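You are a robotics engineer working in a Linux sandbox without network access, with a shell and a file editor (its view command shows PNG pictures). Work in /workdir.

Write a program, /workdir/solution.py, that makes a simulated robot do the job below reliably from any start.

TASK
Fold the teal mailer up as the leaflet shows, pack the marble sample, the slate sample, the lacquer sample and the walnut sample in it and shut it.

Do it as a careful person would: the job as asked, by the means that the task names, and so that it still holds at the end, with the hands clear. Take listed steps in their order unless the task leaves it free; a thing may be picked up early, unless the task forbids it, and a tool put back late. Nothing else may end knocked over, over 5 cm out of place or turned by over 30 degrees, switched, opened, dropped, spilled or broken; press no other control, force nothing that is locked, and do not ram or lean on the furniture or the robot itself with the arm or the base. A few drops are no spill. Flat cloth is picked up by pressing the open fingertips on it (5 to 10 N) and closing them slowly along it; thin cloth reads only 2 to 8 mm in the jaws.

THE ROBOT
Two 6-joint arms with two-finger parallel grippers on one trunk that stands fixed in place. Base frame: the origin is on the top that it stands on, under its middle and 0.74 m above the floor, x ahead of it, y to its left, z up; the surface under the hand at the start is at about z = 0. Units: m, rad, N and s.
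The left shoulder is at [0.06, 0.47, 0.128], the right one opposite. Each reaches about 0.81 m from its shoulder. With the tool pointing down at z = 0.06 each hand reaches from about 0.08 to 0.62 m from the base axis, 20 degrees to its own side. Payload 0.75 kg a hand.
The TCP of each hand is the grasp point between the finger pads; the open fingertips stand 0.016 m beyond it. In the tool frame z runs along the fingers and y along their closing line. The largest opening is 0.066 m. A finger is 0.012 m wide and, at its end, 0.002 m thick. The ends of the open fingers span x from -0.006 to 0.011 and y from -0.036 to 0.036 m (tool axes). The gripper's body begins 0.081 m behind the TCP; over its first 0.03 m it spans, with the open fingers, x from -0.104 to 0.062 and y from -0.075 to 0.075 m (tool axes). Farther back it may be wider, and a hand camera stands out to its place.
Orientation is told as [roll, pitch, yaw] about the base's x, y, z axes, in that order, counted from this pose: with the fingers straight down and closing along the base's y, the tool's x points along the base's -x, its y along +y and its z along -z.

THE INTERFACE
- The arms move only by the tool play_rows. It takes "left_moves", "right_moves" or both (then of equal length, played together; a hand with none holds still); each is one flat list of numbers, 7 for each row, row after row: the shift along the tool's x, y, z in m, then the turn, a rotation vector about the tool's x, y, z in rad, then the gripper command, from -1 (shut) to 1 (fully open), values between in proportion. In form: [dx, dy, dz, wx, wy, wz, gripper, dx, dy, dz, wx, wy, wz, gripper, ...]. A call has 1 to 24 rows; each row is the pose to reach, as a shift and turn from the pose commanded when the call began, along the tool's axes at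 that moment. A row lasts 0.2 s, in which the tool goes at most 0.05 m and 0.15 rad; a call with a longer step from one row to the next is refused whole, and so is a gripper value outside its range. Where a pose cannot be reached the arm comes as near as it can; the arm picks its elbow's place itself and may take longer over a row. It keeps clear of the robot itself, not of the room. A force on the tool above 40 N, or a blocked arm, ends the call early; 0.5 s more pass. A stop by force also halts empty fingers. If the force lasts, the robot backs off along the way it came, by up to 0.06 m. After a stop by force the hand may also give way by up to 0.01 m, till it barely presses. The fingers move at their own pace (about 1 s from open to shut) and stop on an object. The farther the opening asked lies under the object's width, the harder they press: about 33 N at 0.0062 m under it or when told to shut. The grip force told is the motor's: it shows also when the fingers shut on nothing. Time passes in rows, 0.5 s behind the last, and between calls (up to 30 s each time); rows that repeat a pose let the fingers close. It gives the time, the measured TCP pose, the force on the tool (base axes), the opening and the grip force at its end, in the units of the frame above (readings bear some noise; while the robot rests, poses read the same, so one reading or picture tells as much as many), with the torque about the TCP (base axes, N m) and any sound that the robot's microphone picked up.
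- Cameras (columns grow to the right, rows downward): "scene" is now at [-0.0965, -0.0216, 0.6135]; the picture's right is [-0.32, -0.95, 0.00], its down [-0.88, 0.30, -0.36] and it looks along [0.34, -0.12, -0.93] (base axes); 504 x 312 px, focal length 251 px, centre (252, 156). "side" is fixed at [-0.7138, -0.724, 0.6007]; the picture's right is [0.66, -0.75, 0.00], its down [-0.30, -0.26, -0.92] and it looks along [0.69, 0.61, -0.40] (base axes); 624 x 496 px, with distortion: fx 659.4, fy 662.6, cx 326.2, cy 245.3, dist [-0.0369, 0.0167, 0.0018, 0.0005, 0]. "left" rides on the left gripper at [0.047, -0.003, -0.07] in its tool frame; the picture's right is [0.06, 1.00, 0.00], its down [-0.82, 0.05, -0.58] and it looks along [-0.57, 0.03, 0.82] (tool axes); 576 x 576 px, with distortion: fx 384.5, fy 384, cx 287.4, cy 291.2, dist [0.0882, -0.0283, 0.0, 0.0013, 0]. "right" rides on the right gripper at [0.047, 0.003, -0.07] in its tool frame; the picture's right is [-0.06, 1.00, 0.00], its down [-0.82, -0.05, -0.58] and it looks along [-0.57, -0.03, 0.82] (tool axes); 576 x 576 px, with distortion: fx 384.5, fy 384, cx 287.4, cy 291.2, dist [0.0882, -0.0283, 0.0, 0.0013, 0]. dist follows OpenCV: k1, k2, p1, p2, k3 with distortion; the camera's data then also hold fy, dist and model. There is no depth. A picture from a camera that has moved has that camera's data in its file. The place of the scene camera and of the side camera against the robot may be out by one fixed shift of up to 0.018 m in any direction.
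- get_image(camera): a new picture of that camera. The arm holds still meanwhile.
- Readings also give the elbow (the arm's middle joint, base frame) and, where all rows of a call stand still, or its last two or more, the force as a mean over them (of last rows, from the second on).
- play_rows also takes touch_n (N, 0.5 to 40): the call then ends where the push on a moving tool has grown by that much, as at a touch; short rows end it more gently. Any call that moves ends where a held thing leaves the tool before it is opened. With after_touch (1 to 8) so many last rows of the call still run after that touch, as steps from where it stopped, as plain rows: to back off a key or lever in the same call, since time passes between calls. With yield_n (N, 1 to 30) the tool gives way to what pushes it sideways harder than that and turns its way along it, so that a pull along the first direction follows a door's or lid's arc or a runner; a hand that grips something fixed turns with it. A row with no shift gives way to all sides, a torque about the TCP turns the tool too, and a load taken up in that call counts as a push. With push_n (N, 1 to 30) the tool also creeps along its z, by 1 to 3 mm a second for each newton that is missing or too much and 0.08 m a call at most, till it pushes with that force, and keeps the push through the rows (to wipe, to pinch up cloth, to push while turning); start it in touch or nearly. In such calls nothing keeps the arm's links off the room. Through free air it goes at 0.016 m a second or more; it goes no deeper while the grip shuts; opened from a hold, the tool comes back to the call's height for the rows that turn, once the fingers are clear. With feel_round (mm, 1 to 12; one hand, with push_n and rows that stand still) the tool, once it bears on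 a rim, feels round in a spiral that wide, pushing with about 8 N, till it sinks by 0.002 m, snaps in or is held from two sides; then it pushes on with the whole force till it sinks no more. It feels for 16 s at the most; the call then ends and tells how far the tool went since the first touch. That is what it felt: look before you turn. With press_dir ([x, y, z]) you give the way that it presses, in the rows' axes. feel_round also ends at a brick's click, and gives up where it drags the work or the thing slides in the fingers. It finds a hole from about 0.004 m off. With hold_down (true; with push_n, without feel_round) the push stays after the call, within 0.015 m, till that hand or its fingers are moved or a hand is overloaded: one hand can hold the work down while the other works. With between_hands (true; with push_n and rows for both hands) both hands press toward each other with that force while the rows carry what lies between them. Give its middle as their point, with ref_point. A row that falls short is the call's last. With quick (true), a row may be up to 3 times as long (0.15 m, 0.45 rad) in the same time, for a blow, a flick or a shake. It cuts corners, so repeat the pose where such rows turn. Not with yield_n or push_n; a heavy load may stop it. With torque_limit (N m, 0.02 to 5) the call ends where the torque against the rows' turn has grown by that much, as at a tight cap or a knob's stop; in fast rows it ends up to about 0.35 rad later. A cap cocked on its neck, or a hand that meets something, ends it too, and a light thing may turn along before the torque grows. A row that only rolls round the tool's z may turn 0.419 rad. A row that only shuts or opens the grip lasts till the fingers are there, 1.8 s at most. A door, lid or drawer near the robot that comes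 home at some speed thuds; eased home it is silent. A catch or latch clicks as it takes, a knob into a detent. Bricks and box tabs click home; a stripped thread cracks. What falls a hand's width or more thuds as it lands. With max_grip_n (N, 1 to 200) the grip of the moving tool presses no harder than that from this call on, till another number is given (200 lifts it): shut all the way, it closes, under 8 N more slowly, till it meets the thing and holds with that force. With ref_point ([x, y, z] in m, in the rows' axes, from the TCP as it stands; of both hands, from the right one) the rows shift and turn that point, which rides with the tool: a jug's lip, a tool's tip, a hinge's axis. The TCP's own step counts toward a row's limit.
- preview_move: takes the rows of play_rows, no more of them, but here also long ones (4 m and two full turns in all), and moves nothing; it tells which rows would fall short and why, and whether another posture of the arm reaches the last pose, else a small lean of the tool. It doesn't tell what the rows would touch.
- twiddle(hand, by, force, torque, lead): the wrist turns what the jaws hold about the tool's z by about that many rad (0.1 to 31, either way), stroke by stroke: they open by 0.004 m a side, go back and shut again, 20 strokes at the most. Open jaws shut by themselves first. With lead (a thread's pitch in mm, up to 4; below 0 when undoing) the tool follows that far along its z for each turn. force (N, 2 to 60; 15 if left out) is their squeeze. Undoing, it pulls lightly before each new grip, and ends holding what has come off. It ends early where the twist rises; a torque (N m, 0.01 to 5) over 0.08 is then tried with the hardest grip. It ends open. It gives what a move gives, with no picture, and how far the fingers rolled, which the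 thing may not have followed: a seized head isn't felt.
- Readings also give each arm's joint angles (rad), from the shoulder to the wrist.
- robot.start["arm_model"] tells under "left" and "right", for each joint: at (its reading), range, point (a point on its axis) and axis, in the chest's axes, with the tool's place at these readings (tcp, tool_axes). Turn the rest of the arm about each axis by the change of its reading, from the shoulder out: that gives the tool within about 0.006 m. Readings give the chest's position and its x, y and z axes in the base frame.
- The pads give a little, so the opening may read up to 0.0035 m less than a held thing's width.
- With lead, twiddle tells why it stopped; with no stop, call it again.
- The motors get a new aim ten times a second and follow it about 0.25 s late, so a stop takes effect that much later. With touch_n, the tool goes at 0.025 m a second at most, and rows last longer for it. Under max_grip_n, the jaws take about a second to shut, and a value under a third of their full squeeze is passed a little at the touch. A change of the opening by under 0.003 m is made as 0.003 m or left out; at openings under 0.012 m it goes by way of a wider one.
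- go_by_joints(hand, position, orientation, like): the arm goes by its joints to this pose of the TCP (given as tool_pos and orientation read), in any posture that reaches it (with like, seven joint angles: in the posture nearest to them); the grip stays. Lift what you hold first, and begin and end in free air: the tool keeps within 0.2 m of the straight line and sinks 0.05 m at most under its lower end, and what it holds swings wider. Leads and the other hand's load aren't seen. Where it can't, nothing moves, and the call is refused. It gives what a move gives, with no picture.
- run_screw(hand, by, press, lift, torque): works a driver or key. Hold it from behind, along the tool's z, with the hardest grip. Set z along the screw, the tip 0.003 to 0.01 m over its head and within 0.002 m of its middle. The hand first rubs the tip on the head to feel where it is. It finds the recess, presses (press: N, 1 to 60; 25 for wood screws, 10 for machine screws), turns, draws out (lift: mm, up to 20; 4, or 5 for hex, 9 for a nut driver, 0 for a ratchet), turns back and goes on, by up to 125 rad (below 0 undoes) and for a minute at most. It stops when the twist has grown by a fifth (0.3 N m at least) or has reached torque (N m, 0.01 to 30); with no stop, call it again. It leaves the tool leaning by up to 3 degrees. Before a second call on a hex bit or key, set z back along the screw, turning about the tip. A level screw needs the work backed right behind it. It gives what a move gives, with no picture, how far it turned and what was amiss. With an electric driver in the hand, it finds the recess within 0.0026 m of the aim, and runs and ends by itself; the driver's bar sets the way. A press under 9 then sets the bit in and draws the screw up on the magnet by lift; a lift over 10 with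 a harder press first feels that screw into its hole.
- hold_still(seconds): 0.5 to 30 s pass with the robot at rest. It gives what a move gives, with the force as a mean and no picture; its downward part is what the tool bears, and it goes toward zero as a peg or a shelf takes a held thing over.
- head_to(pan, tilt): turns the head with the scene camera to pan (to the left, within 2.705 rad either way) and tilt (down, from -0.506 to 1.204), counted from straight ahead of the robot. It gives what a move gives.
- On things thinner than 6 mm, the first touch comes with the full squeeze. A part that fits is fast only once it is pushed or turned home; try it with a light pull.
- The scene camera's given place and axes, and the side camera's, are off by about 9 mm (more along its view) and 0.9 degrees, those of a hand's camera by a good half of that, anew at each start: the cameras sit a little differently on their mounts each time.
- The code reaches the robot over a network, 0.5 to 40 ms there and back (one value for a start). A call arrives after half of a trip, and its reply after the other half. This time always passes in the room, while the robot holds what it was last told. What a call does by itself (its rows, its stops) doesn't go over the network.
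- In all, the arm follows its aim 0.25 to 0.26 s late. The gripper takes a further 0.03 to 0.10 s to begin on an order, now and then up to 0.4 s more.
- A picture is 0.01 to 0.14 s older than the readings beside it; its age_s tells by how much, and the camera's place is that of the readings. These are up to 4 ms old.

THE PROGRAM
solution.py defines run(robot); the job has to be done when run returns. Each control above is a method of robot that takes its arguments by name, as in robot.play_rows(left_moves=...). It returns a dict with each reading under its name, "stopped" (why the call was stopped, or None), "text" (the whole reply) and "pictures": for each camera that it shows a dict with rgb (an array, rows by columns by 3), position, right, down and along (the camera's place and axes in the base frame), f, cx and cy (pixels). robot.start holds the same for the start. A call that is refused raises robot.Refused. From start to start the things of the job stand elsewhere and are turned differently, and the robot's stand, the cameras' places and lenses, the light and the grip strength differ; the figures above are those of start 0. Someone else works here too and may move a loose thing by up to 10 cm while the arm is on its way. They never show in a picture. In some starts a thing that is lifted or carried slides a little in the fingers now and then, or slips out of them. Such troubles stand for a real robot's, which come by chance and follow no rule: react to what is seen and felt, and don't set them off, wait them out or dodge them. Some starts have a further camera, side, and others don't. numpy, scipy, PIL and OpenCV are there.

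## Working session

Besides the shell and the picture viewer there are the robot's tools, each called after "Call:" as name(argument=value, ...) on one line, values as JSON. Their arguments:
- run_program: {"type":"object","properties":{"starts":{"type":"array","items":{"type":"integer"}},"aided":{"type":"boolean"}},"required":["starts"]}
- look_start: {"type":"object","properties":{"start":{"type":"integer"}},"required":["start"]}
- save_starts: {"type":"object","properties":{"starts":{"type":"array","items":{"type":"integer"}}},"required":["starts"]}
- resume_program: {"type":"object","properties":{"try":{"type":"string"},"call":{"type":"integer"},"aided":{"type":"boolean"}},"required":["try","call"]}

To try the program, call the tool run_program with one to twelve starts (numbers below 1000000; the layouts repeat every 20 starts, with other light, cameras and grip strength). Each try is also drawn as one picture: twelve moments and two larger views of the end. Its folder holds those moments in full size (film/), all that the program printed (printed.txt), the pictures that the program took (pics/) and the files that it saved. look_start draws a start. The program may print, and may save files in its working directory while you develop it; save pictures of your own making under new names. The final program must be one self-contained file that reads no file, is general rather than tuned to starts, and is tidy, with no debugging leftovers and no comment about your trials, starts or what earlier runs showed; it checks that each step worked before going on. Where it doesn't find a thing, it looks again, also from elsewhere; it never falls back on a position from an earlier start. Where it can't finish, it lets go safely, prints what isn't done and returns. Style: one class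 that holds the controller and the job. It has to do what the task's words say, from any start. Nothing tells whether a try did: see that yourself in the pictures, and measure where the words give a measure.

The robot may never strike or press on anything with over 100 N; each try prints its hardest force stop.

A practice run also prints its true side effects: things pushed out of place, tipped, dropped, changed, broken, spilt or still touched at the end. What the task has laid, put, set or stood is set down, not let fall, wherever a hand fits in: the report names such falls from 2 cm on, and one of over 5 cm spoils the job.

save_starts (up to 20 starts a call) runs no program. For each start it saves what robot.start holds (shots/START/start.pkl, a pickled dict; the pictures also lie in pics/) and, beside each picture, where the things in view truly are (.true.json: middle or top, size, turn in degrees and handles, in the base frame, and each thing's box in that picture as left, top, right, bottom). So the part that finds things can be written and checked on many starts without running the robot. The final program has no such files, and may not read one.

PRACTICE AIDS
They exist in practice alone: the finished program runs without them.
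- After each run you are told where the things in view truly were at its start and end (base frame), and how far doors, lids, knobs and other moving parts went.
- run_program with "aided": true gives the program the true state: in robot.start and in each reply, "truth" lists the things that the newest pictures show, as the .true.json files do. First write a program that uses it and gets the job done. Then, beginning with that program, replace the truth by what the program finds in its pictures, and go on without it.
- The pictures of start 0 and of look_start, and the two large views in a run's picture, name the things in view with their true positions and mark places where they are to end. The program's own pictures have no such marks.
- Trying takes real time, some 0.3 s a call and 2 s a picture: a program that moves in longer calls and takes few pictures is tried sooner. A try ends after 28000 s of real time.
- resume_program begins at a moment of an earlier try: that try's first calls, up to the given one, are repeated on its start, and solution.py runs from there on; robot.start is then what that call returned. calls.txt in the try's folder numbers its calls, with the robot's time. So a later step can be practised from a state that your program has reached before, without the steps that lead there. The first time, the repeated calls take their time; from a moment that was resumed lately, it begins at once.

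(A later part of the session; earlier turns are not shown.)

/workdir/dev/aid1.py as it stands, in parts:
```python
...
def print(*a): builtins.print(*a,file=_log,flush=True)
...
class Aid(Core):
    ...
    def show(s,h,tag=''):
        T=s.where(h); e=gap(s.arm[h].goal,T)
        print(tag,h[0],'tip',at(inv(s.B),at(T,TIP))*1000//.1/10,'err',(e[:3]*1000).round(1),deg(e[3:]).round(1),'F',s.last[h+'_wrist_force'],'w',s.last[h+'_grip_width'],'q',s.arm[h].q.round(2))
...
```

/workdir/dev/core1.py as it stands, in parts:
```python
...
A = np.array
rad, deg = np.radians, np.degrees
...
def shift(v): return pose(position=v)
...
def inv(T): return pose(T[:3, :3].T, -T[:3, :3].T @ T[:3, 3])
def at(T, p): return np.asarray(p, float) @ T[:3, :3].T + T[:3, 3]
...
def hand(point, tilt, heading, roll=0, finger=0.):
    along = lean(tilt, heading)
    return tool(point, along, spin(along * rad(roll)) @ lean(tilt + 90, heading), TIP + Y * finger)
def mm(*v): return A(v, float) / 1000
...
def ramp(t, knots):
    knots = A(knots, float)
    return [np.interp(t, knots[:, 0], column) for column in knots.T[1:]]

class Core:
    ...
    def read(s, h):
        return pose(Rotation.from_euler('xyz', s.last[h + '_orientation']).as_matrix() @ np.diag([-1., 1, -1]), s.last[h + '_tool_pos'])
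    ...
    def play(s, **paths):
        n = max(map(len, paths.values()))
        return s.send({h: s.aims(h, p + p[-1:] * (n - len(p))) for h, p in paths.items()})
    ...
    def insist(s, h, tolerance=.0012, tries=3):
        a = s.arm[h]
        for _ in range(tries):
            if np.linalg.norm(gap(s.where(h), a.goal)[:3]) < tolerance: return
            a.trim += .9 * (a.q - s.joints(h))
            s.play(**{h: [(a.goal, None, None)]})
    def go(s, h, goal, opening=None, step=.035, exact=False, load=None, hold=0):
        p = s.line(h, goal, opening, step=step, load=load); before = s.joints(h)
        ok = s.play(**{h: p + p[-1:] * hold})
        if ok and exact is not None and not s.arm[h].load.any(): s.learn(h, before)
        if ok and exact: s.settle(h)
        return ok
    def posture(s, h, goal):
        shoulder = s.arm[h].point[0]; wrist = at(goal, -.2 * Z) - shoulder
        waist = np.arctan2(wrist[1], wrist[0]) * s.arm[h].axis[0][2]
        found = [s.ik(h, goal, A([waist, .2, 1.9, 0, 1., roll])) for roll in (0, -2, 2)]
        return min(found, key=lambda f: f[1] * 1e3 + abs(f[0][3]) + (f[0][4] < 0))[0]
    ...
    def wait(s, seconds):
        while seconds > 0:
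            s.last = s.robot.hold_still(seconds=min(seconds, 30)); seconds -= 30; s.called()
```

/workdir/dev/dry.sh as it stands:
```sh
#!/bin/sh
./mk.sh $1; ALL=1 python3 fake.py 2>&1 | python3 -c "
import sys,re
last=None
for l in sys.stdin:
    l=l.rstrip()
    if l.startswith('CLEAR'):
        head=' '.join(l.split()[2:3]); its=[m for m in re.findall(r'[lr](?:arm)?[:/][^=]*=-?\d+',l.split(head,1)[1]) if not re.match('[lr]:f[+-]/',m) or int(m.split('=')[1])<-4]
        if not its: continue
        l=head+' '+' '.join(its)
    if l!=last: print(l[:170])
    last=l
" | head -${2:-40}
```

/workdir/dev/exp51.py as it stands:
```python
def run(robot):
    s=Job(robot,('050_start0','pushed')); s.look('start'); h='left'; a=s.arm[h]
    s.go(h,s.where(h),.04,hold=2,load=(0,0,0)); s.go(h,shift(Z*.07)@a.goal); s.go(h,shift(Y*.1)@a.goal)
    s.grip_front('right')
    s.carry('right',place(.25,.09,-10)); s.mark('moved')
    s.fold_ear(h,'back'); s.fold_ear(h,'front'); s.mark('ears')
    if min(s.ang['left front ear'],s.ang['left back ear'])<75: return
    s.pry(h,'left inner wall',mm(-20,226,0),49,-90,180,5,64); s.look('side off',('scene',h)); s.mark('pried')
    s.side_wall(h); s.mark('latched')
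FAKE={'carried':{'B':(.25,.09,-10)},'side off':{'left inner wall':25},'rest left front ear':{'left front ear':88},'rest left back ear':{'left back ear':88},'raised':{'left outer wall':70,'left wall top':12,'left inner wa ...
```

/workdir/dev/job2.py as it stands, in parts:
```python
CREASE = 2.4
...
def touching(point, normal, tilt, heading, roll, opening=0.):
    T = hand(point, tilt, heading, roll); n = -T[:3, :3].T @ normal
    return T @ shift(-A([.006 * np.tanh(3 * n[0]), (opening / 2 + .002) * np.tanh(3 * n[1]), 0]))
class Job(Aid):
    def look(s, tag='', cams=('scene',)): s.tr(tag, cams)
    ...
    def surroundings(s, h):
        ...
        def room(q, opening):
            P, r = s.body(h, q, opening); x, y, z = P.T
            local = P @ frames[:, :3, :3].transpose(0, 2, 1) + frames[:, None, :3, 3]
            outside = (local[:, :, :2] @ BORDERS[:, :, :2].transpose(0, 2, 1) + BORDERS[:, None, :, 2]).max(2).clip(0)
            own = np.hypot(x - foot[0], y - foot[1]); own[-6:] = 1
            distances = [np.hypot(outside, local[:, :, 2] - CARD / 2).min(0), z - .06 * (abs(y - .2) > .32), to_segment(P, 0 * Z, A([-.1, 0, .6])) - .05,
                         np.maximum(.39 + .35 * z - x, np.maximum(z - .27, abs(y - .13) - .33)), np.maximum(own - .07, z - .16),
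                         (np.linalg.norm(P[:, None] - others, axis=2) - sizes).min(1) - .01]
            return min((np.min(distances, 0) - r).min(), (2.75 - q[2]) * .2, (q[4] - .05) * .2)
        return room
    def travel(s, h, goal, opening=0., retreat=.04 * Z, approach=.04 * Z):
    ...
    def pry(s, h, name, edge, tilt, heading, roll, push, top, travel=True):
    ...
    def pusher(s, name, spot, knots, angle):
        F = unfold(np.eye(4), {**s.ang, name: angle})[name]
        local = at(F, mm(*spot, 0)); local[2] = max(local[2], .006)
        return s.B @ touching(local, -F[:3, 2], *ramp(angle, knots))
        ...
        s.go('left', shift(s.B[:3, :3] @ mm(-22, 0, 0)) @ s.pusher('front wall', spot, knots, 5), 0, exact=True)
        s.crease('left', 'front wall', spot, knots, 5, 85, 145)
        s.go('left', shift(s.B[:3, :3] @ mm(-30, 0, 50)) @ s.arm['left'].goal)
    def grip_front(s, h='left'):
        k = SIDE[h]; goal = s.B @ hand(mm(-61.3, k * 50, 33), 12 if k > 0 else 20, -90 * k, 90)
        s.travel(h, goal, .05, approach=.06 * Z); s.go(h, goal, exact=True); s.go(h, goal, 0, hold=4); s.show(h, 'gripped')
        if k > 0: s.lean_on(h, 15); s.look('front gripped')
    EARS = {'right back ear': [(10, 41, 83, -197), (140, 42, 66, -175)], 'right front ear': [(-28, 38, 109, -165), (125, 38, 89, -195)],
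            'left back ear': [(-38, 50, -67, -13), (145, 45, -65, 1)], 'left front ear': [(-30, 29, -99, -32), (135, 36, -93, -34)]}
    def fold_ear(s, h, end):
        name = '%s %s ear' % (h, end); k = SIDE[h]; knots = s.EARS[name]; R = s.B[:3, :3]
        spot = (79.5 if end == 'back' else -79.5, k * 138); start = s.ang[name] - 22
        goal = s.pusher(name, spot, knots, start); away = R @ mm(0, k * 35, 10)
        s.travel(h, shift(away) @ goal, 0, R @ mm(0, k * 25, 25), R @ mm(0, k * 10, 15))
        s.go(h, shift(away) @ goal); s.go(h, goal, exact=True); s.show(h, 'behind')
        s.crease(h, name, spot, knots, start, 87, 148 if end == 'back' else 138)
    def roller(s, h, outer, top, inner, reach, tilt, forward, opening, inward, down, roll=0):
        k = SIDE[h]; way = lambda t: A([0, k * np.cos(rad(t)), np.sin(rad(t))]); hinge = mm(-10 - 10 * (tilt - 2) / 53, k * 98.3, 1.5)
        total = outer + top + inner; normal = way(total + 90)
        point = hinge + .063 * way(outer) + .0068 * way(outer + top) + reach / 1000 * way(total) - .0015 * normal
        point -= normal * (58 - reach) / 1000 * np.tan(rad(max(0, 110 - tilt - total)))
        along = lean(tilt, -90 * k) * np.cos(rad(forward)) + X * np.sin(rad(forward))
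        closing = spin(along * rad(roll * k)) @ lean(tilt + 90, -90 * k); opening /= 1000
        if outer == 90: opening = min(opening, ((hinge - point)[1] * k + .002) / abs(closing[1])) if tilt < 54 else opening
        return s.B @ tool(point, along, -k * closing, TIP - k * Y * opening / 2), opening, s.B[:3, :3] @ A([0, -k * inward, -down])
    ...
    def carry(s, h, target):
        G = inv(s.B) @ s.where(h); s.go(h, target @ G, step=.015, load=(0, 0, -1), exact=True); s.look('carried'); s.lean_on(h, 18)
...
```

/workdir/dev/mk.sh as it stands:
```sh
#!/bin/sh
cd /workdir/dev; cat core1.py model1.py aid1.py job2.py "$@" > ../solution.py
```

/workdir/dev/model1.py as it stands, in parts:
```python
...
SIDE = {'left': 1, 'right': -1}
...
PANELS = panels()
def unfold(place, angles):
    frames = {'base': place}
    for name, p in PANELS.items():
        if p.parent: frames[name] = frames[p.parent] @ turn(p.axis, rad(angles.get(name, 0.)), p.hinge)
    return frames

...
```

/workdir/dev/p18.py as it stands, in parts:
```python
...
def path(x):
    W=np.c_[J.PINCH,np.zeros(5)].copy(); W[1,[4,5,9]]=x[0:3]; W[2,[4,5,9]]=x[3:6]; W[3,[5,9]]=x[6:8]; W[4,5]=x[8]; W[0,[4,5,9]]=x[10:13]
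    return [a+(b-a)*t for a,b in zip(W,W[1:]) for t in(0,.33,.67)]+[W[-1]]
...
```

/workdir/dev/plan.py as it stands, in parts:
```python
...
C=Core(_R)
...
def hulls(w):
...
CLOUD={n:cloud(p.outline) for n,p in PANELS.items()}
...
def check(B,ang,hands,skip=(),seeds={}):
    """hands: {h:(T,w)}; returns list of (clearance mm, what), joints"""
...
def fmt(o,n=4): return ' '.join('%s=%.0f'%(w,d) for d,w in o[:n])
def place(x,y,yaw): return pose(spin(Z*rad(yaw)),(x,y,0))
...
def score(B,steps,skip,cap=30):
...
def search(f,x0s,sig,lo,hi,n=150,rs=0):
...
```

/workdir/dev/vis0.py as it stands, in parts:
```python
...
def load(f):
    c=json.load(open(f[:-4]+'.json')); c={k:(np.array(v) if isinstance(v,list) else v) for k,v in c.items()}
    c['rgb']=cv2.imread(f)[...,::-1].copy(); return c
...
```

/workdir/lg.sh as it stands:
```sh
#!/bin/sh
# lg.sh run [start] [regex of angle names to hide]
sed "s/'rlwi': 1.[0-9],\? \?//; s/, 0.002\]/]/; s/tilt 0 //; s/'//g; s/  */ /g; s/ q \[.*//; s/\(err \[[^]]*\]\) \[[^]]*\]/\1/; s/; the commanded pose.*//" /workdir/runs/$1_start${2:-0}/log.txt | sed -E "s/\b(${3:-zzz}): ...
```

```bash
cd /workdir/dev; python3 - <<'E'
s=open('job2.py').read()
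s=s.replace("hand(mm(-61.3, k * 50, 33), 12 if k > 0 else 20, -90 * k, 90)","hand(mm(-61.3, 50 if k > 0 else -42, 33), 12 if k > 0 else 28, -90 * k, 90 * k)")
s=s.replace("[(-30, 29, -99, -32), (135, 36, -93, -34)]","[(-30, 34, -110, 157), (135, 39, -81, 158)]")
s=s.replace("(2.75 - q[2]) * .2, (q[4] - .05) * .2)","(2.75 - q[2]) * .2, (q[4] - .1) * .2, np.hypot(*(P[-8] - foot)[:2]) - .12)")
open('job2.py','w').write(s)
E
./dry.sh exp51.py 60 | grep -v "f[+-]/left inner\|f-/left wall top\|f-/left outer\|leaf"
```

```text
route right cost 0.10 trials 4 rows 3 ends [0.022 0.03 ]
play<go<carry:473 r:f-/front wall=-6 r:f-/right inner wall=-5 r:f-/right wall top=-5
MARK moved call 365 t 417.5999999999999
route left cost 0.13 trials 4 rows 11 ends [0.03  0.007]
play<crease<fold_ear:434 l:f+/left back ear=-7 l:f-/left back ear=-6 l:rail/left lid wing=4
play<crease<fold_ear:434 l:cube/left lid wing=5
play<crease<fold_ear:434 l:cube/left lid wing=-3
route left cost 0.30 trials 17 rows 20 ends [0.03  0.022]
play<crease<fold_ear:434 l:f-/left front ear=-7 l:f+/left front ear=-7
play<crease<fold_ear:434 l:f+/left front ear=-7 l:f+/front wall=-5
MARK ears call 385 t 472.99999999999983
route left cost 0.22 trials 6 rows 10 ends [0.023 0.013]
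MARK pried call 395 t 489.1999999999998
route left cost 0.03 trials 0 rows 3 ends [0.025 0.007]
MARK half call 408 t 506.7999999999997
MARK corner call 416 t 525.4999999999998
play<stroke<side_wall:460 l:d405/left lid wing=-2
play<stroke<side_wall:460 l:rail/hand=4
play<go<side_wall:463 l:rail/hand=-0 r:d405/hand=1
MARK rolled call 426 t 539.5
play<go<latch<side_wall:464 r:d405/hand=-12 l:rail/hand=-12
play<go<bear<latch<side_wall:464 l:rail/left lid wing=-1
play<lean_on<bear<latch<side_wall:464 l:rail/left lid wing=-1
play<go<latch<side_wall:464 l:rail/left lid wing=3
MARK latched call 434 t 548.5000000000002
 time 548.5000000000002
```

Call:
resume_program(try="050_start0", call=353, aided=true)

```text
start 0: the program ran to its end; ended at 489 s after 59 calls; force stops 1, the hardest at 47 N; side effects: mailer front is still touched; mailer left front ear is still touched; picture: runs/053_start0/film.png
truly, at the start (base frame, m): teal mailer middle [0.125, 0.146, 0.002], turned -92.0 degrees; marble sample middle [0.141, -0.23, 0.014], turned 179.0 degrees; teal mailer inside top [0.129, 0.146, 0.003], turned -92.0 degrees; slate sample middle [0.056, -0.318, 0.014], turned 179.0 degrees; lacquer sample middle [0.063, -0.225, 0.014], turned 173.0 degrees; walnut sample middle [0.134, -0.324, 0.014], turned 173.0 degrees; fingertip towel middle [0.454, 0.679, 0.019], its own corners [[0.475, 0.755, 0.003], [0.546, 0.674, 0.003], [0.334, 0.617, 0.003], [0.465, 0.736, 0.029]], 33% lying open; teal mailer left lid wing middle [0.315, 0.249, 0.002], turned to 0.0 degrees (shut 90.0, open 0.0); blue pyjama top middle [0.324, -0.4, 0.029], its own corners (two of the hem, then the upper outer ends) [[0.372, -0.42, 0.002], [0.306, -0.414, 0.001],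 [0.238, -0.42, 0.001], [0.389, -0.362, 0.001]], the middle of its top edge [0.269, -0.385, 0.022], 20% lying open; fingertip towel middle [0.28, 0.71, 0.023], its own corners [[0.336, 0.695, 0.003], [0.292, 0.608, 0.003], [0.227, 0.621, 0.003], [0.358, 0.745, 0.003]], 27% lying open; teal mailer left back ear middle [0.222, 0.265, 0.002], turned to 0.0 degrees (shut 90.0, open 0.0); teal mailer left inner wall middle [0.133, 0.345, 0.002], turned to 0.0 degrees (shut 90.0, open 0.0); teal mailer left wall top middle [0.132, 0.311, 0.002], turned to 0.0 degrees (shut 90.0, open 0.0); sample board middle [0.098, -0.274, 0.005], turned 176.0 degrees; teal mailer left outer wall middle [0.13, 0.276, 0.002], turned to 0.0 degrees (shut 90.0, open 0.0); teal mailer tuck flap middle [0.397, 0.135, 0.002], turned to -0.0 degrees (shut 90.0, open 0.0)
truly, at the end (base frame, m): teal mailer middle [0.251, 0.079, 0.002], turned -100.0 degrees; marble sample middle [0.141, -0.23, 0.014], turned 179.0 degrees; teal mailer inside top [0.255, 0.079, 0.003], turned -100.0 degrees; slate sample middle [0.056, -0.318, 0.014], turned 179.0 degrees; lacquer sample middle [0.063, -0.225, 0.014], turned 173.0 degrees; walnut sample middle [0.134, -0.324, 0.014], turned 173.0 degrees; teal mailer left front ear middle [0.235, 0.183, 0.032], turned to 81.8 degrees (shut 90.0, open 0.0); teal mailer left outer wall middle [0.275, 0.207, 0.003], turned to 0.7 degrees (shut 90.0, open 0.0); teal mailer front wall middle [0.191, 0.09, 0.033], turned to 90.4 degrees (shut 90.0, open 0.0); teal mailer left back ear middle [0.305, 0.175, 0.033], turned to 70.5 degrees (shut 90.0, open 0.0); teal mailer left wall top middle [0.281, 0.242, 0.003], turned to -0.0 degrees (shut 90.0, open 0.0); teal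 mailer right front ear middle [0.2, -0.008, 0.032], turned to 89.6 degrees (shut 90.0, open 0.0); teal mailer right inner wall middle [0.234, -0.011, 0.035], turned to 98.6 degrees (shut 90.0, open 0.0); teal mailer right wall top middle [0.234, -0.014, 0.065], turned to 80.6 degrees (shut 90.0, open 0.0); teal mailer right outer wall middle [0.233, -0.018, 0.033], turned to 89.6 degrees (shut 90.0, open 0.0); teal mailer left inner wall middle [0.287, 0.275, 0.004], turned to -0.0 degrees (shut 90.0, open 0.0)
truly, parts that move: teal mailer left lid wing turns from 90 (shut) to 0 (open) degrees: 0 at the start, 0 to 0.2 on the way, 0.2 at the end; teal mailer left back ear turns from 90 (shut) to 0 (open) degrees: 0 at the start, -17.3 to 146.4 on the way, 70.5 at the end; teal mailer left inner wall turns from 90 (shut) to 0 (open) degrees: 0 at the start, 0 to 0 on the way, -0 at the end; teal mailer left wall top turns from 90 (shut) to 0 (open) degrees: 0 at the start, 0 to 0 on the way, -0 at the end; teal mailer left outer wall turns from 90 (shut) to 0 (open) degrees: 0 at the start, 0 to 0.8 on the way, 0.7 at the end; teal mailer tuck flap turns from 90 (shut) to 0 (open) degrees: -0 at the start, -0 to -0 on the way, -0 at the end; teal mailer right wall top turns from 90 (shut) to 0 (open) degrees: 80.5 at the start, 80.5 to 80.6 on the way, 80.6 at the end; teal mailer front wall turns from 90 (shut) to 0 (open) degrees: 90.2 at the start, 90.2 to 90.4 on the way, 90.4 at the end
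```

```bash
cd /workdir; ./lg.sh 053 0 'rfe|rbe|riwa|rowa|rwat|tf'
```

```text
TR start t 405.4 [0.276, 0.193] 0.7 {fwa: 90.2, lfe: -15.6, lowa: 0.8, l: 0.9}
gripped r tip [-60.5 -40.9 37.4] err [0.8 0.9 4.4] F [0.5, 3.4, -0.5] w 0.0018
TR carried t 418.2 [0.252, 0.088] -10.1 {fwa: 90.2, bwa: 88.1, l: 0.8, lfe: -15.6, }
lean 18 r tip [-62.6 -41.4 37.5] err [-0.3 -0.9 0. ] F [1.0, 5.1, 19.2] w 0.0018
MARK moved call 370 t 421.4
behind l tip [ 90.1 125.2 18.5] err [-4.8 -3.1 -0.6] F [-3.6, 1.2, 1.4] w 0.0
dwelt l tip [31.9 59.7 17.3] err [-0.1 1.5 -1.4] F [1.3, -1.3, -1.1] w 0.0
TR at 148 t 451.6 [0.251, 0.082] -11.1 {lbe: 141.7, fwa: 90.3, bwa: 89.4, lfe: -15.6}
TR rest left back ear t 453.9 [0.251, 0.082] -11.2 {lbe: 86.0, fwa: 90.3, lfe: -15.6, }
 TEXT stopped in row 2 (left hand): the force on the tool passed its limit at 47 N (the readings are from after the stop)
behind l tip [-88.6 146.6 24.1] err [0. 0. 0.] F [2.6, -0.1, -2.7] w 0.0
dwelt l tip [-25.4 67. 17.6] err [ 1. -0.1 -0.2] F [-0.4, 1.5, -0.1] w 0.0
TR at 138 t 486.1 [0.251, 0.079] -10.4 {lfe: 131.9, fwa: 90.4, lbe: 85.2, lowa: 0.7, bwa: 89.4}
TR rest left front ear t 488.4 [0.251, 0.079] -10.6 {lfe: 82.4, lowa: 0.7, fwa: 90.4, lbe: 70.5, }
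MARK ears call 412 t 489.5
```

```bash
cd /workdir/dev; cat > rec.py <<'E'
import pickle,numpy as np,sys
np.set_printoptions(precision=2,suppress=True,linewidth=200)
f=open('/workdir/runs/%s/rec.pkl'%sys.argv[1],'rb'); R=[]
try:
    while 1: R.append(pickle.load(f))
except EOFError: pass
last=None
for r in R:
    if r[1][0]==sys.argv[2] and int(sys.argv[3])<=r[0]<=int(sys.argv[4]):
        t=str(r[2])
        if t!=last: print(r[0],r[2],r[3],'load',r[5].round(),'F',r[7])
        last=t
E
python3 rec.py 053_start0 l 391 412; cat > /tmp/t.py <<'E'
import sys; sys.path.insert(0,'/workdir/dev')
from plan import *
Aid=object; exec(open('job2.py').read()); J=Job.__new__(Job); J.B=place(.251,.08,-10.5)
J.ang={'back wall':89,'front wall':90,'left back ear':85}
for e in (-38,0,40,60,75,90,110,138):
    T=J.pusher('left front ear',(-79.5,138),J.EARS['left front ear'],e); o,Q=check(J.B,{**J.ang,'left front ear':e},{'left':(T,0)},skip=[('left','left front ear')]); print(e,Q['left'],fmt(o))
E
python3 /tmp/t.py
```

```text
391 [0.62 0.08 2.52 1.82 0.5  2.37] [0.61 0.08 2.52 1.82 0.51 2.38] load [-0. -0.  0.] F [3.0, -3.7, -3.8]
392 [ 0.52 -0.04  2.53  1.57  0.55  2.58] [ 0.51 -0.04  2.53  1.56  0.56  2.59] load [0. 0. 0.] F [3.3, -2.2, -2.6]
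393 [ 0.48 -0.49  2.03  0.69  1.04  1.09] [ 0.46 -0.17  2.51  0.75  0.99 -0.18] load [0. 0. 0.] F [-0.8, 0.8, -3.0]
394 [ 0.45 -0.19  2.51  0.74  1.   -0.17] [ 0.46 -0.17  2.51  0.75  0.99 -0.18] load [0. 0. 0.] F [0.5, 0.0, 1.6]
395 [ 0.49 -0.13  2.52  0.78  0.93 -0.19] [ 0.5  -0.11  2.52  0.8   0.92 -0.21] load [0. 0. 0.] F [0.9, -0.8, 3.0]
396 [ 0.56 -0.07  2.5   0.83  0.86 -0.17] [ 0.64 -0.04  2.49  0.88  0.83 -0.16] load [0. 0. 0.] F [2.6, -0.1, -2.7]
397 [ 0.63  0.09  2.37  1.15  0.67 -0.1 ] [ 0.76  0.07  2.42  1.32  0.51 -0.04] load [-3. -2.  0.] F [-1.7, 3.9, 1.5]
398 [ 0.77  0.06  2.43  1.32  0.52 -0.06] [ 0.76  0.07  2.42  1.32  0.51 -0.04] load [-3. -2.  0.] F [4.6, -2.9, -1.7]
399 [ 0.77  0.06  2.43  1.34  0.51 -0.06] [ 0.76  0.07  2.42  1.32  0.51 -0.04] load [-3. -2.  0.] F [2.7, -2.1, 1.2]
400 [ 0.76  0.06  2.43  1.31  0.51 -0.04] [ 0.76  0.07  2.42  1.32  0.51 -0.04] load [-3. -2.  0.] F [-0.1, 0.8, 0.8]
401 [ 0.76  0.07  2.43  1.31  0.51 -0.04] [ 0.76  0.07  2.42  1.32  0.51 -0.04] load [-3. -2.  0.] F [-1.8, 1.8, 1.8]
404 [ 0.76  0.07  2.42  1.3   0.51 -0.04] [ 0.76  0.07  2.42  1.32  0.51 -0.04] load [-3. -2.  0.] F [-2.1, 3.0, 0.4]
405 [ 0.76  0.07  2.42  1.31  0.51 -0.04] [ 0.76  0.07  2.42  1.32  0.51 -0.04] load [-3. -2.  0.] F [-1.6, 1.7, 0.4]
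409 [ 0.6   0.08  2.38  1.09  0.7  -0.1 ] [ 0.59  0.07  2.39  1.08  0.7  -0.09] load [ 0. -0. -0.] F [3.1, -4.0, -1.6]
412 [ 0.6   0.08  2.39  1.09  0.7  -0.1 ] [ 0.59  0.07  2.39  1.08  0.7  -0.09] load [ 0. -0. -0.] F [4.2, -3.3, -1.1]
-38 [ 0.66 -0.05  2.5   0.86  0.82 -0.12] l:fold=20 l:d405/left lid wing=22 l:f+/left outer wall=25 l:f-/left outer wall=26
0 [ 0.56 -0.02  2.48  0.89  0.82 -0.15] l:f-/left outer wall=11 l:f+/left outer wall=12 l:f+/left wall top=20 l:fold=22
40 [ 0.55  0.03  2.43  0.96  0.78 -0.11] l:f-/left outer wall=11 l:f+/left outer wall=11 l:f+/left wall top=22 l:f+/front wall=24
60 [ 0.57  0.05  2.41  1.01  0.74 -0.08] l:f-/left outer wall=11 l:f+/left outer wall=12 l:f+/left back ear=24 l:f-/left back ear=24
75 [ 0.6   0.07  2.39  1.05  0.7  -0.06] l:f+/left outer wall=10 l:f-/left outer wall=10 l:f-/left back ear=14 l:f+/left back ear=15
90 [ 0.62  0.09  2.38  1.1   0.66 -0.04] l:f-/left back ear=7 l:f+/left back ear=8 l:f+/left outer wall=9 l:f-/left outer wall=9
110 [ 0.68  0.08  2.39  1.17  0.6  -0.02] l:f-/left back ear=0 l:f+/left back ear=7 l:f+/left outer wall=12 l:f-/left outer wall=13
138 [ 0.78  0.07  2.43  1.3   0.5  -0.01] l:f+/front wall=4 l:f-/front wall=6 l:f-/left back ear=10 l:f+/left back ear=11
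```

```bash
cd /workdir/dev; python3 - <<'E'
s=open('job2.py').read()
a=s.index("    def fold_ear(s"); b=s.index("    def roller(")
s=s[:a]+"""    def sweep(s, h, name, spot, knots, top, dwell=9):
        p = PANELS[name]; radius = abs((p.hinge - mm(*spot, 0)) @ np.cross(p.axis, Z)); length = np.ptp(p.outline @ p.axis[:2])
        rest = s.ang[name]; start = rest - 22
        def row(t, bend):
            normal = unfold(s.B, {**s.ang, name: t})[name][:3, 2]
            return s.pusher(name, spot, knots, t), None, normal * CREASE * length * rad(np.clip(bend, 0, .42 * t + 5)) / radius
        goal = row(start, 0)[0]
        s.travel(h, goal, 0, approach=-.06 * goal[:3, 2], retreat=0 * Z); s.go(h, goal @ shift(-Z * .03), exact=True); s.go(h, goal, step=.012); s.show(h, 'behind')
        s.play(**{h: [row(t, t - rest) for t in np.linspace(start, top, 2 + int((top - start) / 6))]})
        s.insist(h)
        if dwell: s.wait(dwell / 2); s.insist(h); s.wait(dwell / 2)
        s.show(h, 'dwelt'); s.look('at %.0f' % top, ('scene', h))
        back = min(top, .63 * top + 20)
        s.play(**{h: [row(t, t - back + 20) for t in np.linspace(top, back, 6)]})
        s.go(h, s.arm[h].goal @ shift(-Z * .075), step=.008, load=(0, 0, 0), exact=None); s.look('rest ' + name, ('scene', h))
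    def fold_ear(s, h, end, top=None):
        name = '%s %s ear' % (h, end)
        s.sweep(h, name, (79.5 if end == 'back' else -79.5, SIDE[h] * (138 if end == 'back' else 134)), s.EARS[name], top or (150 if end == 'back' else 143))
"""+s[b:]
open('job2.py','w').write(s)
E
cat > /tmp/t.py <<'E'
import sys; sys.path.insert(0,'/workdir/dev')
from plan import *
Aid=object; exec(open('job2.py').read()); J=Job.__new__(Job)
for h,B,rests in(('left',place(.25,.09,-10),(-16,-16)),('right',place(.26,.21,0),(19,-7))):
  J.B=B
  for end,rest in zip(('back','front'),rests):
    n='%s %s ear'%(h,end); J.ang={'back wall':89,'front wall':90,n:rest,**({h+' back ear':85} if end=='front' else {})}
    for e in (rest-30,rest-22,90,110,145):
        T=J.pusher(n,(79.5 if end=='back' else -79.5,SIDE[h]*(138 if end=='back' else 134)),J.EARS[n],e); o,Q=check(J.B,{**J.ang,n:max(e,rest)},{h:(T,0)},skip=[(h,n)]*(e>rest)); print(n,e,Q[h],fmt(o,3))
E
python3 /tmp/t.py
```

```text
left back ear -46 [0.41 0.22 2.33 1.6  0.66 2.61] l:f-/left back ear=-7 l:f+/left back ear=-7 l/leaf=4
left back ear -38 [0.4  0.21 2.35 1.6  0.67 2.6 ] l:f+/left back ear=-8 l:f-/left back ear=-6 l/leaf=7
left back ear 90 [0.63 0.05 2.55 1.84 0.5  2.38] l:f+/left outer wall=11 l:f-/left outer wall=11 l:rail/left inner wall=13
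left back ear 110 [ 0.7   0.07  2.52 -1.27 -0.45 -0.76] l:body/left front ear=14 l:rail/left inner wall=15 l:f-/left outer wall=15
left back ear 145 [ 0.77  0.11  2.44 -1.28 -0.39 -0.73] l:cube/left lid wing=6 l:body/left front ear=12 l:rail/lid=16
left front ear -46 [ 0.66 -0.06  2.52  0.87  0.81 -0.12] l:f-/left front ear=-8 l:f+/left front ear=-7 l:d405/left lid wing=16
left front ear -38 [ 0.64 -0.06  2.51  0.86  0.82 -0.13] l:f+/left front ear=-8 l:f-/left front ear=-8 l:d405/left lid wing=19
left front ear 90 [ 0.61  0.06  2.43  1.11  0.66 -0.07] l:f-/left back ear=8 l:f-/left outer wall=9 l:f+/left outer wall=10
left front ear 110 [ 0.66  0.05  2.44  1.19  0.6  -0.05] l:f-/left back ear=3 l:f+/left back ear=9 l:f+/left outer wall=11
left front ear 145 [ 0.77  0.03  2.48  1.33  0.49 -0.03] l:f+/front wall=-1 l:f-/front wall=3 l:f+/left back ear=16
right back ear -11 [ 1.01  0.61  1.51  0.7   0.45 -2.86] r:rail/right lid wing=-5 r:f-/right back ear=7 r:f+/right back ear=12
right back ear -3 [ 1.01  0.6   1.53  0.71  0.44 -2.87] r:rail/right lid wing=-3 r:f-/right back ear=3 r:f+/right back ear=9
right back ear 90 [ 1.2   0.62  1.5   0.15  0.3  -1.83] r:f-/right outer wall=11 r:f+/right outer wall=12 r:body/right lid wing=20
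right back ear 110 [ 1.23  0.66  1.42 -0.02  0.33 -1.55] r:f+/right outer wall=16 r:f-/right outer wall=16 r:cube/right lid wing=18
right back ear 145 [ 1.24  0.75  1.27 -0.16  0.4  -1.27] r:cube/right lid wing=6 r:rail/lid=9 r:rail/right front ear=12
right front ear -37 [ 1.24  0.53  1.62  0.77  0.58 -2.54] r:f+/right front ear=-4 r:f-/right front ear=-3 r/mast=19
right front ear -29 [ 1.23  0.52  1.63  0.77  0.58 -2.56] r:f+/right front ear=-6 r:f-/right front ear=-5 r:f+/right outer wall=19
right front ear 90 [ 1.19  0.62  1.48  0.58  0.5  -2.59] r:f-/right outer wall=11 r:f+/right outer wall=12 r:f+/right back ear=16
right front ear 110 [ 1.21  0.65  1.41  0.49  0.5  -2.53] r:f+/right back ear=9 r:f-/right back ear=9 r:f-/front wall=10
right front ear 145 [ 1.25  0.7   1.33  0.39  0.51 -2.42] r:f-/front wall=-2 r:f+/front wall=3 r:f+/right back ear=12
```

```bash
cd /workdir/dev; cat > p19.py <<'E'
from plan import *
import sys,plan
exec(open('job2.py').read().split('class Job')[0])
side=sys.argv[1]; k=SIDE[side]; wall=sys.argv[2]; d=1 if wall=='back' else -1
B=place(.265,.21,0) if k<0 else place(.25,.085,-10)
name='%s %s ear'%(side,wall); c=CLOUD[name]; hi=c[(abs(c[:,0])-.0615)>(.8 if d>0 else 1.1)*(abs(c[:,1])-.095)]
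e0=19 if (k<0 and d>0) else -16; e1=148 if d>0 else 140; V=138 if d>0 else 135
def steps(x,es):
    out=[]; knots=[(e0,*x[:3]),(65,*x[3:6]),(e1,*x[6:9])]
    for e in es:
        ang={'back wall':86,'front wall':90,side+' front ear':-12}; first=e is None; e=e0 if first else e; ang[name]=e
        if wall=='front': ang[side+' back ear']=85
        F=unfold(np.eye(4),ang)[name]
        T=touching(at(F,mm(d*(61.5+18),k*V,-13*first)),-F[:3,2],*ramp(e,knots))
        out.append(('in' if first else e,ang,{side:(T,0)}))
    return out
def f(x,es=(None,e0,30,65,90,112,e1)):
    st=steps(x,es); v,w=score(B,st,[(side,name)]); tot=np.exp(v)
    for e,ang,H in st:
        L=at(inv(H[side][0])@unfold(np.eye(4),ang)[name],c if e=='in' else hi)
        dd=min((L@hulls(0)[n][0][:,:3].T+hulls(0)[n][0][:,3]).max(1).min() for n in('f+','f-'))*1000-1.5-(9 if e=='in' else 0)
        tot+=np.exp(-(dd+4)/3); w=min(w,(dd+6,'shaft@%s'%e))
        q=C.posture(side,B@H[side][0]); tot+=np.exp(-(abs(q[4])-.4)*10)*.3+np.exp(-(2.75-abs(q[5]))*10)*.3
    return np.log(tot)+(abs(x[:3]-x[3:6]).sum()+abs(x[3:6]-x[6:]).sum())*.002,w
g=[(f(A([t,-k*h,r]*3,float),(None,e1))[0],[t,-k*h,r]*3) for t in(35,55) for h in(55,75,95) for r in range(-180,180,45)]
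g.sort(); seen=[]
for v,x in g:
    if all(abs((x[2]-y[2]+180)%360-180)>50 for y in seen): seen.append(x)
for x in seen[:3]:
    r=search(f,[x],A([5,9,12]*3),[0,-180,-270]*3,[75,180,270]*3,n=330)[0]; print(name,r,[C.posture(side,B@st[2][side][0]).round(1)[3:].tolist() for st in steps(A(r[1]),(e0,e1))],flush=True)
E
(python3 p19.py left back; python3 p19.py right back) > /tmp/a.txt & (python3 p19.py left front; python3 p19.py right front) > /tmp/b.txt; wait; cat /tmp/a.txt /tmp/b.txt | sed 's/np.float64//; s/\.0,/,/g'
```

```text
left back ear ((3.71), [30, -106, -2, 48, -86, 0, 48, -78, -0.0], -18, 'l/leaf@in') [[0.6, 1, 2.8], [1.6, 0.6, 2.4]]
left back ear ((3.88), [40, -56, 120, 38, -64, 122, 33, -67, 122.0], -12, 'l:rail/left lid wing@148') [[1.4, 0.4, 0.7], [0.9, 0.4, 1.2]]
left back ear ((3.65), [56, -47, -92, 47, -67, -92, 51, -57, -99.0], -7, 'shaft@in') [[-0.7, -0.6, 0.4], [-0.7, -0.4, 0.6]]
right back ear ((2.69), [38, 78, 145, 36, 56, 148, 37, 46, 148.0], -2, 'shaft@in') [[0.5, 0.4, -2.8], [-0.5, 0.7, -1.4]]
right back ear ((2.66), [44, 102, -125, 47, 95, -94, 60, 84, -92.0], 4, 'r:body/right lid wing@148') [[0.9, 0.7, -2.1], [1.8, 0.3, -2.0]]
right back ear ((2.72), [46, 88, -50, 41, 81, -6, 47, 78, 1.0], -1, 'r:d405/right lid wing@148') [[1, 0.5, -0.7], [0.5, 0.3, 0.9]]
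left front ear ((2.56), [22, -70, -84, 30, -82, -84, 44, -91, -86.0], -1, 'shaft@in') [[0.4, 0.5, -0.9], [1.4, 0.7, -2.3]]
left front ear ((2.53), [19, -69, 99, 25, -88, 92, 37, -93, 87.0], -1, 'shaft@in') [[0.3, 0.5, 2.3], [1.1, 0.6, 1.2]]
left front ear ((2.67), [25, -61, -168, 39, -87, -194, 44, -85, -197.0], 0, 'shaft@in') [[0.4, 0.4, 0.8], [1.5, 0.6, -0.4]]
right front ear ((2.7), [43, 51, -97, 42, 50, -90, 56, 49, -90.0], -8, 'r:f+/front wall@140') [[-1, 0.5, 1.3], [-1.4, 0.5, 1.8]]
right front ear ((2.68), [33, 51, 80, 35, 55, 91, 33, 53, 93.0], -10, 'r:f-/front wall@140') [[-0.6, 0.6, -2.3], [-0.4, 0.7, -2.4]]
right front ear ((2.28), [38, 50, -20, 32, 60, 9, 34, 95, 41.0], 5, 'r:f-/front wall@140') [[-0.8, 0.5, 2.4], [0.4, 0.7, 1.6]]
```

```bash
cd /workdir/dev; sed -i 's/else place(.25,.085,-10)/else place(.25,.08,-1)/; s/k\*V,-13\*first/k*np.interp(e,[e0,65],[145,V]),-12*first/' p19.py
(python3 p19.py left back; python3 p19.py right back) > /tmp/a.txt & (python3 p19.py left front; python3 p19.py right front) > /tmp/b.txt; wait; cat /tmp/a.txt /tmp/b.txt | sed 's/np.float64//; s/\.0,/,/g'
```

```text
left back ear ((2.4), [53, -92, -23, 47, -90, -1, 48, -75, -4.0], 0, 'shaft@in') [[1.4, 0.9, 2.7], [2, 0.4, 2.3]]
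left back ear ((2.74), [57, -84, -107, 49, -86, -90, 56, -77, -88.0], -3, 'l/leaf@in') [[1.6, 0.9, -2.2], [-1, -0.7, 0.4]]
left back ear ((2.84), [45, -86, 63, 41, -86, 68, 42, -74, 74.0], -3, 'l/leaf@in') [[1.3, 0.7, 1.4], [1.7, 0.3, 1.3]]
right back ear ((2.5), [34, 76, 144, 34, 56, 150, 31, 50, 115.0], 0, 'shaft@in') [[0.3, 0.5, -2.7], [-0.3, 0.8, -2.2]]
right back ear ((2.68), [40, 104, -125, 48, 96, -95, 59, 84, -93.0], 2, 'r:rail/right lid wing@148') [[0.8, 0.8, -2.0], [1.7, 0.3, -2.0]]
right back ear ((2.68), [37, 66, 28, 38, 61, -5, 41, 53, 1.0], 2, 'shaft@in') [[0.1, 0.4, 1.9], [-0.4, 0.5, 2.2]]
left front ear ((2.51), [21, -49, -41, 29, -91, -43, 33, -99, -42.0], 2, 'l:f+/left back ear@112') [[-0.3, 0.5, -0.2], [1, 0.5, -2.5]]
left front ear ((2.5), [20, -72, 102, 21, -90, 91, 38, -92, 90.0], -1, 'shaft@in') [[0.2, 0.4, 2.6], [1.3, 0.5, 1.2]]
left front ear ((2.93), [36, -89, -150, 39, -90, -191, 48, -87, -196.0], -5, 'l:fold@in') [[1.2, 0.4, -0.8], [1.9, 0.6, -0.6]]
right front ear ((2.3), [29, 57, 21, 30, 74, 23, 35, 88, 34.0], 1, 'shaft@in') [[-0.4, 0.6, 2.6], [0.3, 0.6, 1.6]]
right front ear ((2.11), [30, 49, -128, 30, 63, -106, 35, 98, -85.0], 5, 'shaft@140') [[-0.5, 0.7, 0.2], [0.4, 0.7, -0.7]]
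right front ear ((2.54), [33, 92, -208, 33, 92, -182, 33, 98, -179.0], -1, 'shaft@in') [[0.4, 0.4, -2.7], [0.4, 0.7, -2.3]]
```

```bash
cd /workdir/dev; python3 - <<'E'
s=open('job2.py').read()
a=s.index("    EARS ="); b=s.index("    def roller(")
s=s[:a]+"""    SWEEPS = {'right back ear': [(19, 79.5, -145, 34, 76, 144), (65, 79.5, -138, 34, 56, 150), (148, 79.5, -138, 31, 50, 115)],
              'right front ear': [(-16, -79.5, -145, 30, 49, -128), (65, -79.5, -135, 30, 63, -106), (140, -79.5, -135, 35, 98, -85)],
              'left back ear': [(-16, 79.5, 145, 53, -92, -23), (65, 79.5, 138, 47, -90, -1), (148, 79.5, 138, 48, -75, -4)],
              'left front ear': [(-16, -79.5, 145, 20, -72, 102), (65, -79.5, 135, 21, -90, 91), (140, -79.5, 135, 38, -92, 90)]}
    def pushing(s, name, angle, bend=0., behind=0.):
        p = PANELS[name]; u, v, *way = ramp(angle, s.SWEEPS[name]); F = unfold(np.eye(4), {**s.ang, name: angle})[name]
        radius = abs((p.hinge - mm(u, v, 0)) @ np.cross(p.axis, Z)); length = np.ptp(p.outline @ p.axis[:2])
        force = CREASE * length * rad(np.clip(bend, 0, max(0, .42 * angle + 5))) / radius
        return s.B @ touching(at(F, mm(u, v, -behind)), -F[:3, 2], *way), None, s.B[:3, :3] @ F[:3, 2] * force
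    def sweep(s, h, name, top, dwell=9):
        rest = s.ang[name]; goal = s.pushing(name, rest, behind=12)[0]
        s.travel(h, goal, 0, approach=-.06 * goal[:3, 2], retreat=0 * Z); s.go(h, goal @ shift(-Z * .03), exact=True); s.go(h, goal, step=.012); s.show(h, 'behind')
        s.play(**{h: [s.pushing(name, rest, behind=6)] + [s.pushing(name, t, t - rest) for t in np.linspace(rest, top, 2 + int((top - rest) / 6))]})
        s.insist(h)
        if dwell: s.wait(dwell / 2); s.insist(h); s.wait(dwell / 2)
        s.show(h, 'dwelt'); s.look('at %.0f' % top, ('scene', h))
        back = min(top, .63 * top + 20)
        s.play(**{h: [s.pushing(name, t, t - back + 20) for t in np.linspace(top, back, 6)]})
        s.go(h, s.arm[h].goal @ shift(-Z * .075), step=.008, load=(0, 0, 0), exact=None); s.look('rest ' + name, ('scene', h))
    def fold_ear(s, h, end, top=None):
        s.sweep(h, '%s %s ear' % (h, end), top or (150 if end == 'back' else 143))
"""+s[b:]
s=s.replace("s.B @ hand(mm(-33, k * 95, 66), 14, -90 * k, 90 * k)","s.B @ hand(mm(-30, k * 95, 66), 20, -90 * k, 90 * k)")
open('job2.py','w').write(s)
s=open('exp51.py').read()
s=s.replace("place(.25,.09,-10)","place(.25,.085,-1)").replace("    s.pry(","    s.carry('right',place(.25,.09,-10))\n    s.pry(").replace("'carried':{'B':(.25,.09,-10)}","'carried':[{'B':(.25,.085,-1)},{'B':(.25,.09,-10)}]")
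open('exp51.py','w').write(s)
E
./dry.sh exp51.py 60 | grep -v "f[+-]/left inner\|f-/left wall top\|f-/left outer\|leaf"
```

```text
route right cost 0.10 trials 4 rows 3 ends [0.022 0.03 ]
play<go<carry:485 r:f-/front wall=-6 r:f-/right wall top=-6 r:f-/right inner wall=-6 r:f-/right outer wall=-5
MARK moved call 365 t 417.79999999999995
route left cost 0.09 trials 0 rows 9 ends [0.03  0.011]
play<sweep<fold_ear:446 l:cube/left back ear=6
play<sweep<fold_ear:446 l:cube/left lid wing=0 l:cube/left back ear=1
route left cost 0.40 trials 17 rows 31 ends [0.029 0.002]
play<travel<sweep<fold_ear:446 l/base1=4
play<go<sweep<fold_ear:446 l/base1=4
play<sweep<fold_ear:446 l:f-/left front ear=-5 l:f+/left front ear=-5 l:rail/left lid wing=-2
play<sweep<fold_ear:446 l:f+/front wall=-7 l:f+/left front ear=-7
MARK ears call 387 t 474.79999999999995
play<go<carry:485 r:f-/front wall=-6
route left cost 0.18 trials 6 rows 18 ends [0.03  0.013]
MARK pried call 401 t 495.19999999999993
route left cost 0.03 trials 0 rows 3 ends [0.025 0.007]
MARK half call 414 t 512.7999999999998
MARK corner call 422 t 531.5000000000001
play<stroke<side_wall:472 l:d405/left lid wing=-2
play<stroke<side_wall:472 l:rail/hand=4
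play<go<side_wall:475 l:rail/hand=-0 r:d405/hand=1
MARK rolled call 432 t 545.5000000000003
play<go<latch<side_wall:476 r:d405/hand=-12 l:rail/hand=-12
play<go<bear<latch<side_wall:476 l:rail/left lid wing=-1
play<lean_on<bear<latch<side_wall:476 l:rail/left lid wing=-1
play<go<latch<side_wall:476 l:rail/left lid wing=3
MARK latched call 440 t 554.5000000000006
 time 554.5000000000006
```

Call:
resume_program(try="050_start0", call=353, aided=true)

```text
start 0: the program ran to its end; ended at 590 s after 166 calls; force stops 0; side effects: mailer front is still touched; picture: runs/054_start0/film.png
truly, at the start (base frame, m): teal mailer middle [0.125, 0.146, 0.002], turned -92.0 degrees; marble sample middle [0.141, -0.23, 0.014], turned 179.0 degrees; teal mailer inside top [0.129, 0.146, 0.003], turned -92.0 degrees; slate sample middle [0.056, -0.318, 0.014], turned 179.0 degrees; lacquer sample middle [0.063, -0.225, 0.014], turned 173.0 degrees; walnut sample middle [0.134, -0.324, 0.014], turned 173.0 degrees; fingertip towel middle [0.454, 0.679, 0.019], its own corners [[0.475, 0.755, 0.003], [0.546, 0.674, 0.003], [0.334, 0.617, 0.003], [0.465, 0.736, 0.029]], 33% lying open; teal mailer left lid wing middle [0.315, 0.249, 0.002], turned to 0.0 degrees (shut 90.0, open 0.0); blue pyjama top middle [0.324, -0.4, 0.029], its own corners (two of the hem, then the upper outer ends) [[0.372, -0.42, 0.002], [0.306, -0.414, 0.001], [0.238, -0.42, 0.001], [0.389, -0.362, 0.001]], the middle of its top edge [0.269, -0.385, 0.022], 20% lying open; fingertip towel middle [0.28, 0.71, 0.023], its own corners [[0.336, 0.695, 0.003], [0.292, 0.608, 0.003], [0.227, 0.621, 0.003], [0.358, 0.745, 0.003]], 27% lying open; teal mailer left back ear middle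 [0.222, 0.265, 0.002], turned to 0.0 degrees (shut 90.0, open 0.0); teal mailer left inner wall middle [0.133, 0.345, 0.002], turned to 0.0 degrees (shut 90.0, open 0.0); teal mailer left wall top middle [0.132, 0.311, 0.002], turned to 0.0 degrees (shut 90.0, open 0.0); sample board middle [0.098, -0.274, 0.005], turned 176.0 degrees; teal mailer left outer wall middle [0.13, 0.276, 0.002], turned to 0.0 degrees (shut 90.0, open 0.0); teal mailer tuck flap middle [0.397, 0.135, 0.002], turned to -0.0 degrees (shut 90.0, open 0.0)
truly, at the end (base frame, m): teal mailer middle [0.252, 0.083, 0.002], turned -102.0 degrees; marble sample middle [0.141, -0.23, 0.014], turned 179.0 degrees; teal mailer inside top [0.256, 0.082, 0.003], turned -102.0 degrees; slate sample middle [0.056, -0.318, 0.014], turned 179.0 degrees; lacquer sample middle [0.063, -0.225, 0.014], turned 173.0 degrees; walnut sample middle [0.134, -0.324, 0.014], turned 173.0 degrees; teal mailer left inner wall middle [0.275, 0.192, 0.075], turned to 35.3 degrees (shut 90.0, open 0.0); teal mailer front wall middle [0.192, 0.095, 0.033], turned to 90.1 degrees (shut 90.0, open 0.0); teal mailer right front ear middle [0.2, -0.003, 0.032], turned to 89.6 degrees (shut 90.0, open 0.0); teal mailer left wall top middle [0.28, 0.218, 0.053], turned to 58.3 degrees (shut 90.0, open 0.0); teal mailer left lid wing middle [0.337, 0.178, 0.126], turned to -0.8 degrees (shut 90.0, open 0.0); teal mailer right inner wall middle [0.234, -0.007, 0.035], turned to 98.6 degrees (shut 90.0, open 0.0); teal mailer left front ear middle [0.238, 0.184, 0.032], turned to 87.0 degrees (shut 90.0, open 0.0); teal mailer right wall top middle [0.233, -0.01, 0.065], turned to 80.7 degrees (shut 90.0, open 0.0); teal mailer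 right outer wall middle [0.233, -0.014, 0.033], turned to 89.6 degrees (shut 90.0, open 0.0); teal mailer left outer wall middle [0.276, 0.199, 0.026], turned to 50.3 degrees (shut 90.0, open 0.0)
truly, parts that move: teal mailer left lid wing turns from 90 (shut) to 0 (open) degrees: 0 at the start, -2.1 to 0.2 on the way, -0.8 at the end; teal mailer left back ear turns from 90 (shut) to 0 (open) degrees: 0 at the start, -16.1 to 158.3 on the way, 86.1 at the end; teal mailer left inner wall turns from 90 (shut) to 0 (open) degrees: 0 at the start, 0 to 68 on the way, 35.3 at the end; teal mailer left wall top turns from 90 (shut) to 0 (open) degrees: 0 at the start, 0 to 98.6 on the way, 58.3 at the end; teal mailer left outer wall turns from 90 (shut) to 0 (open) degrees: 0 at the start, -0.1 to 90.4 on the way, 50.3 at the end; teal mailer tuck flap turns from 90 (shut) to 0 (open) degrees: -0 at the start, -0 to -0 on the way, -0 at the end; teal mailer right wall top turns from 90 (shut) to 0 (open) degrees: 80.5 at the start, 80.5 to 80.7 on the way, 80.7 at the end; teal mailer front wall turns from 90 (shut) to 0 (open) degrees: 90.2 at the start, 89.7 to 90.3 on the way, 90.1 at the end
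```

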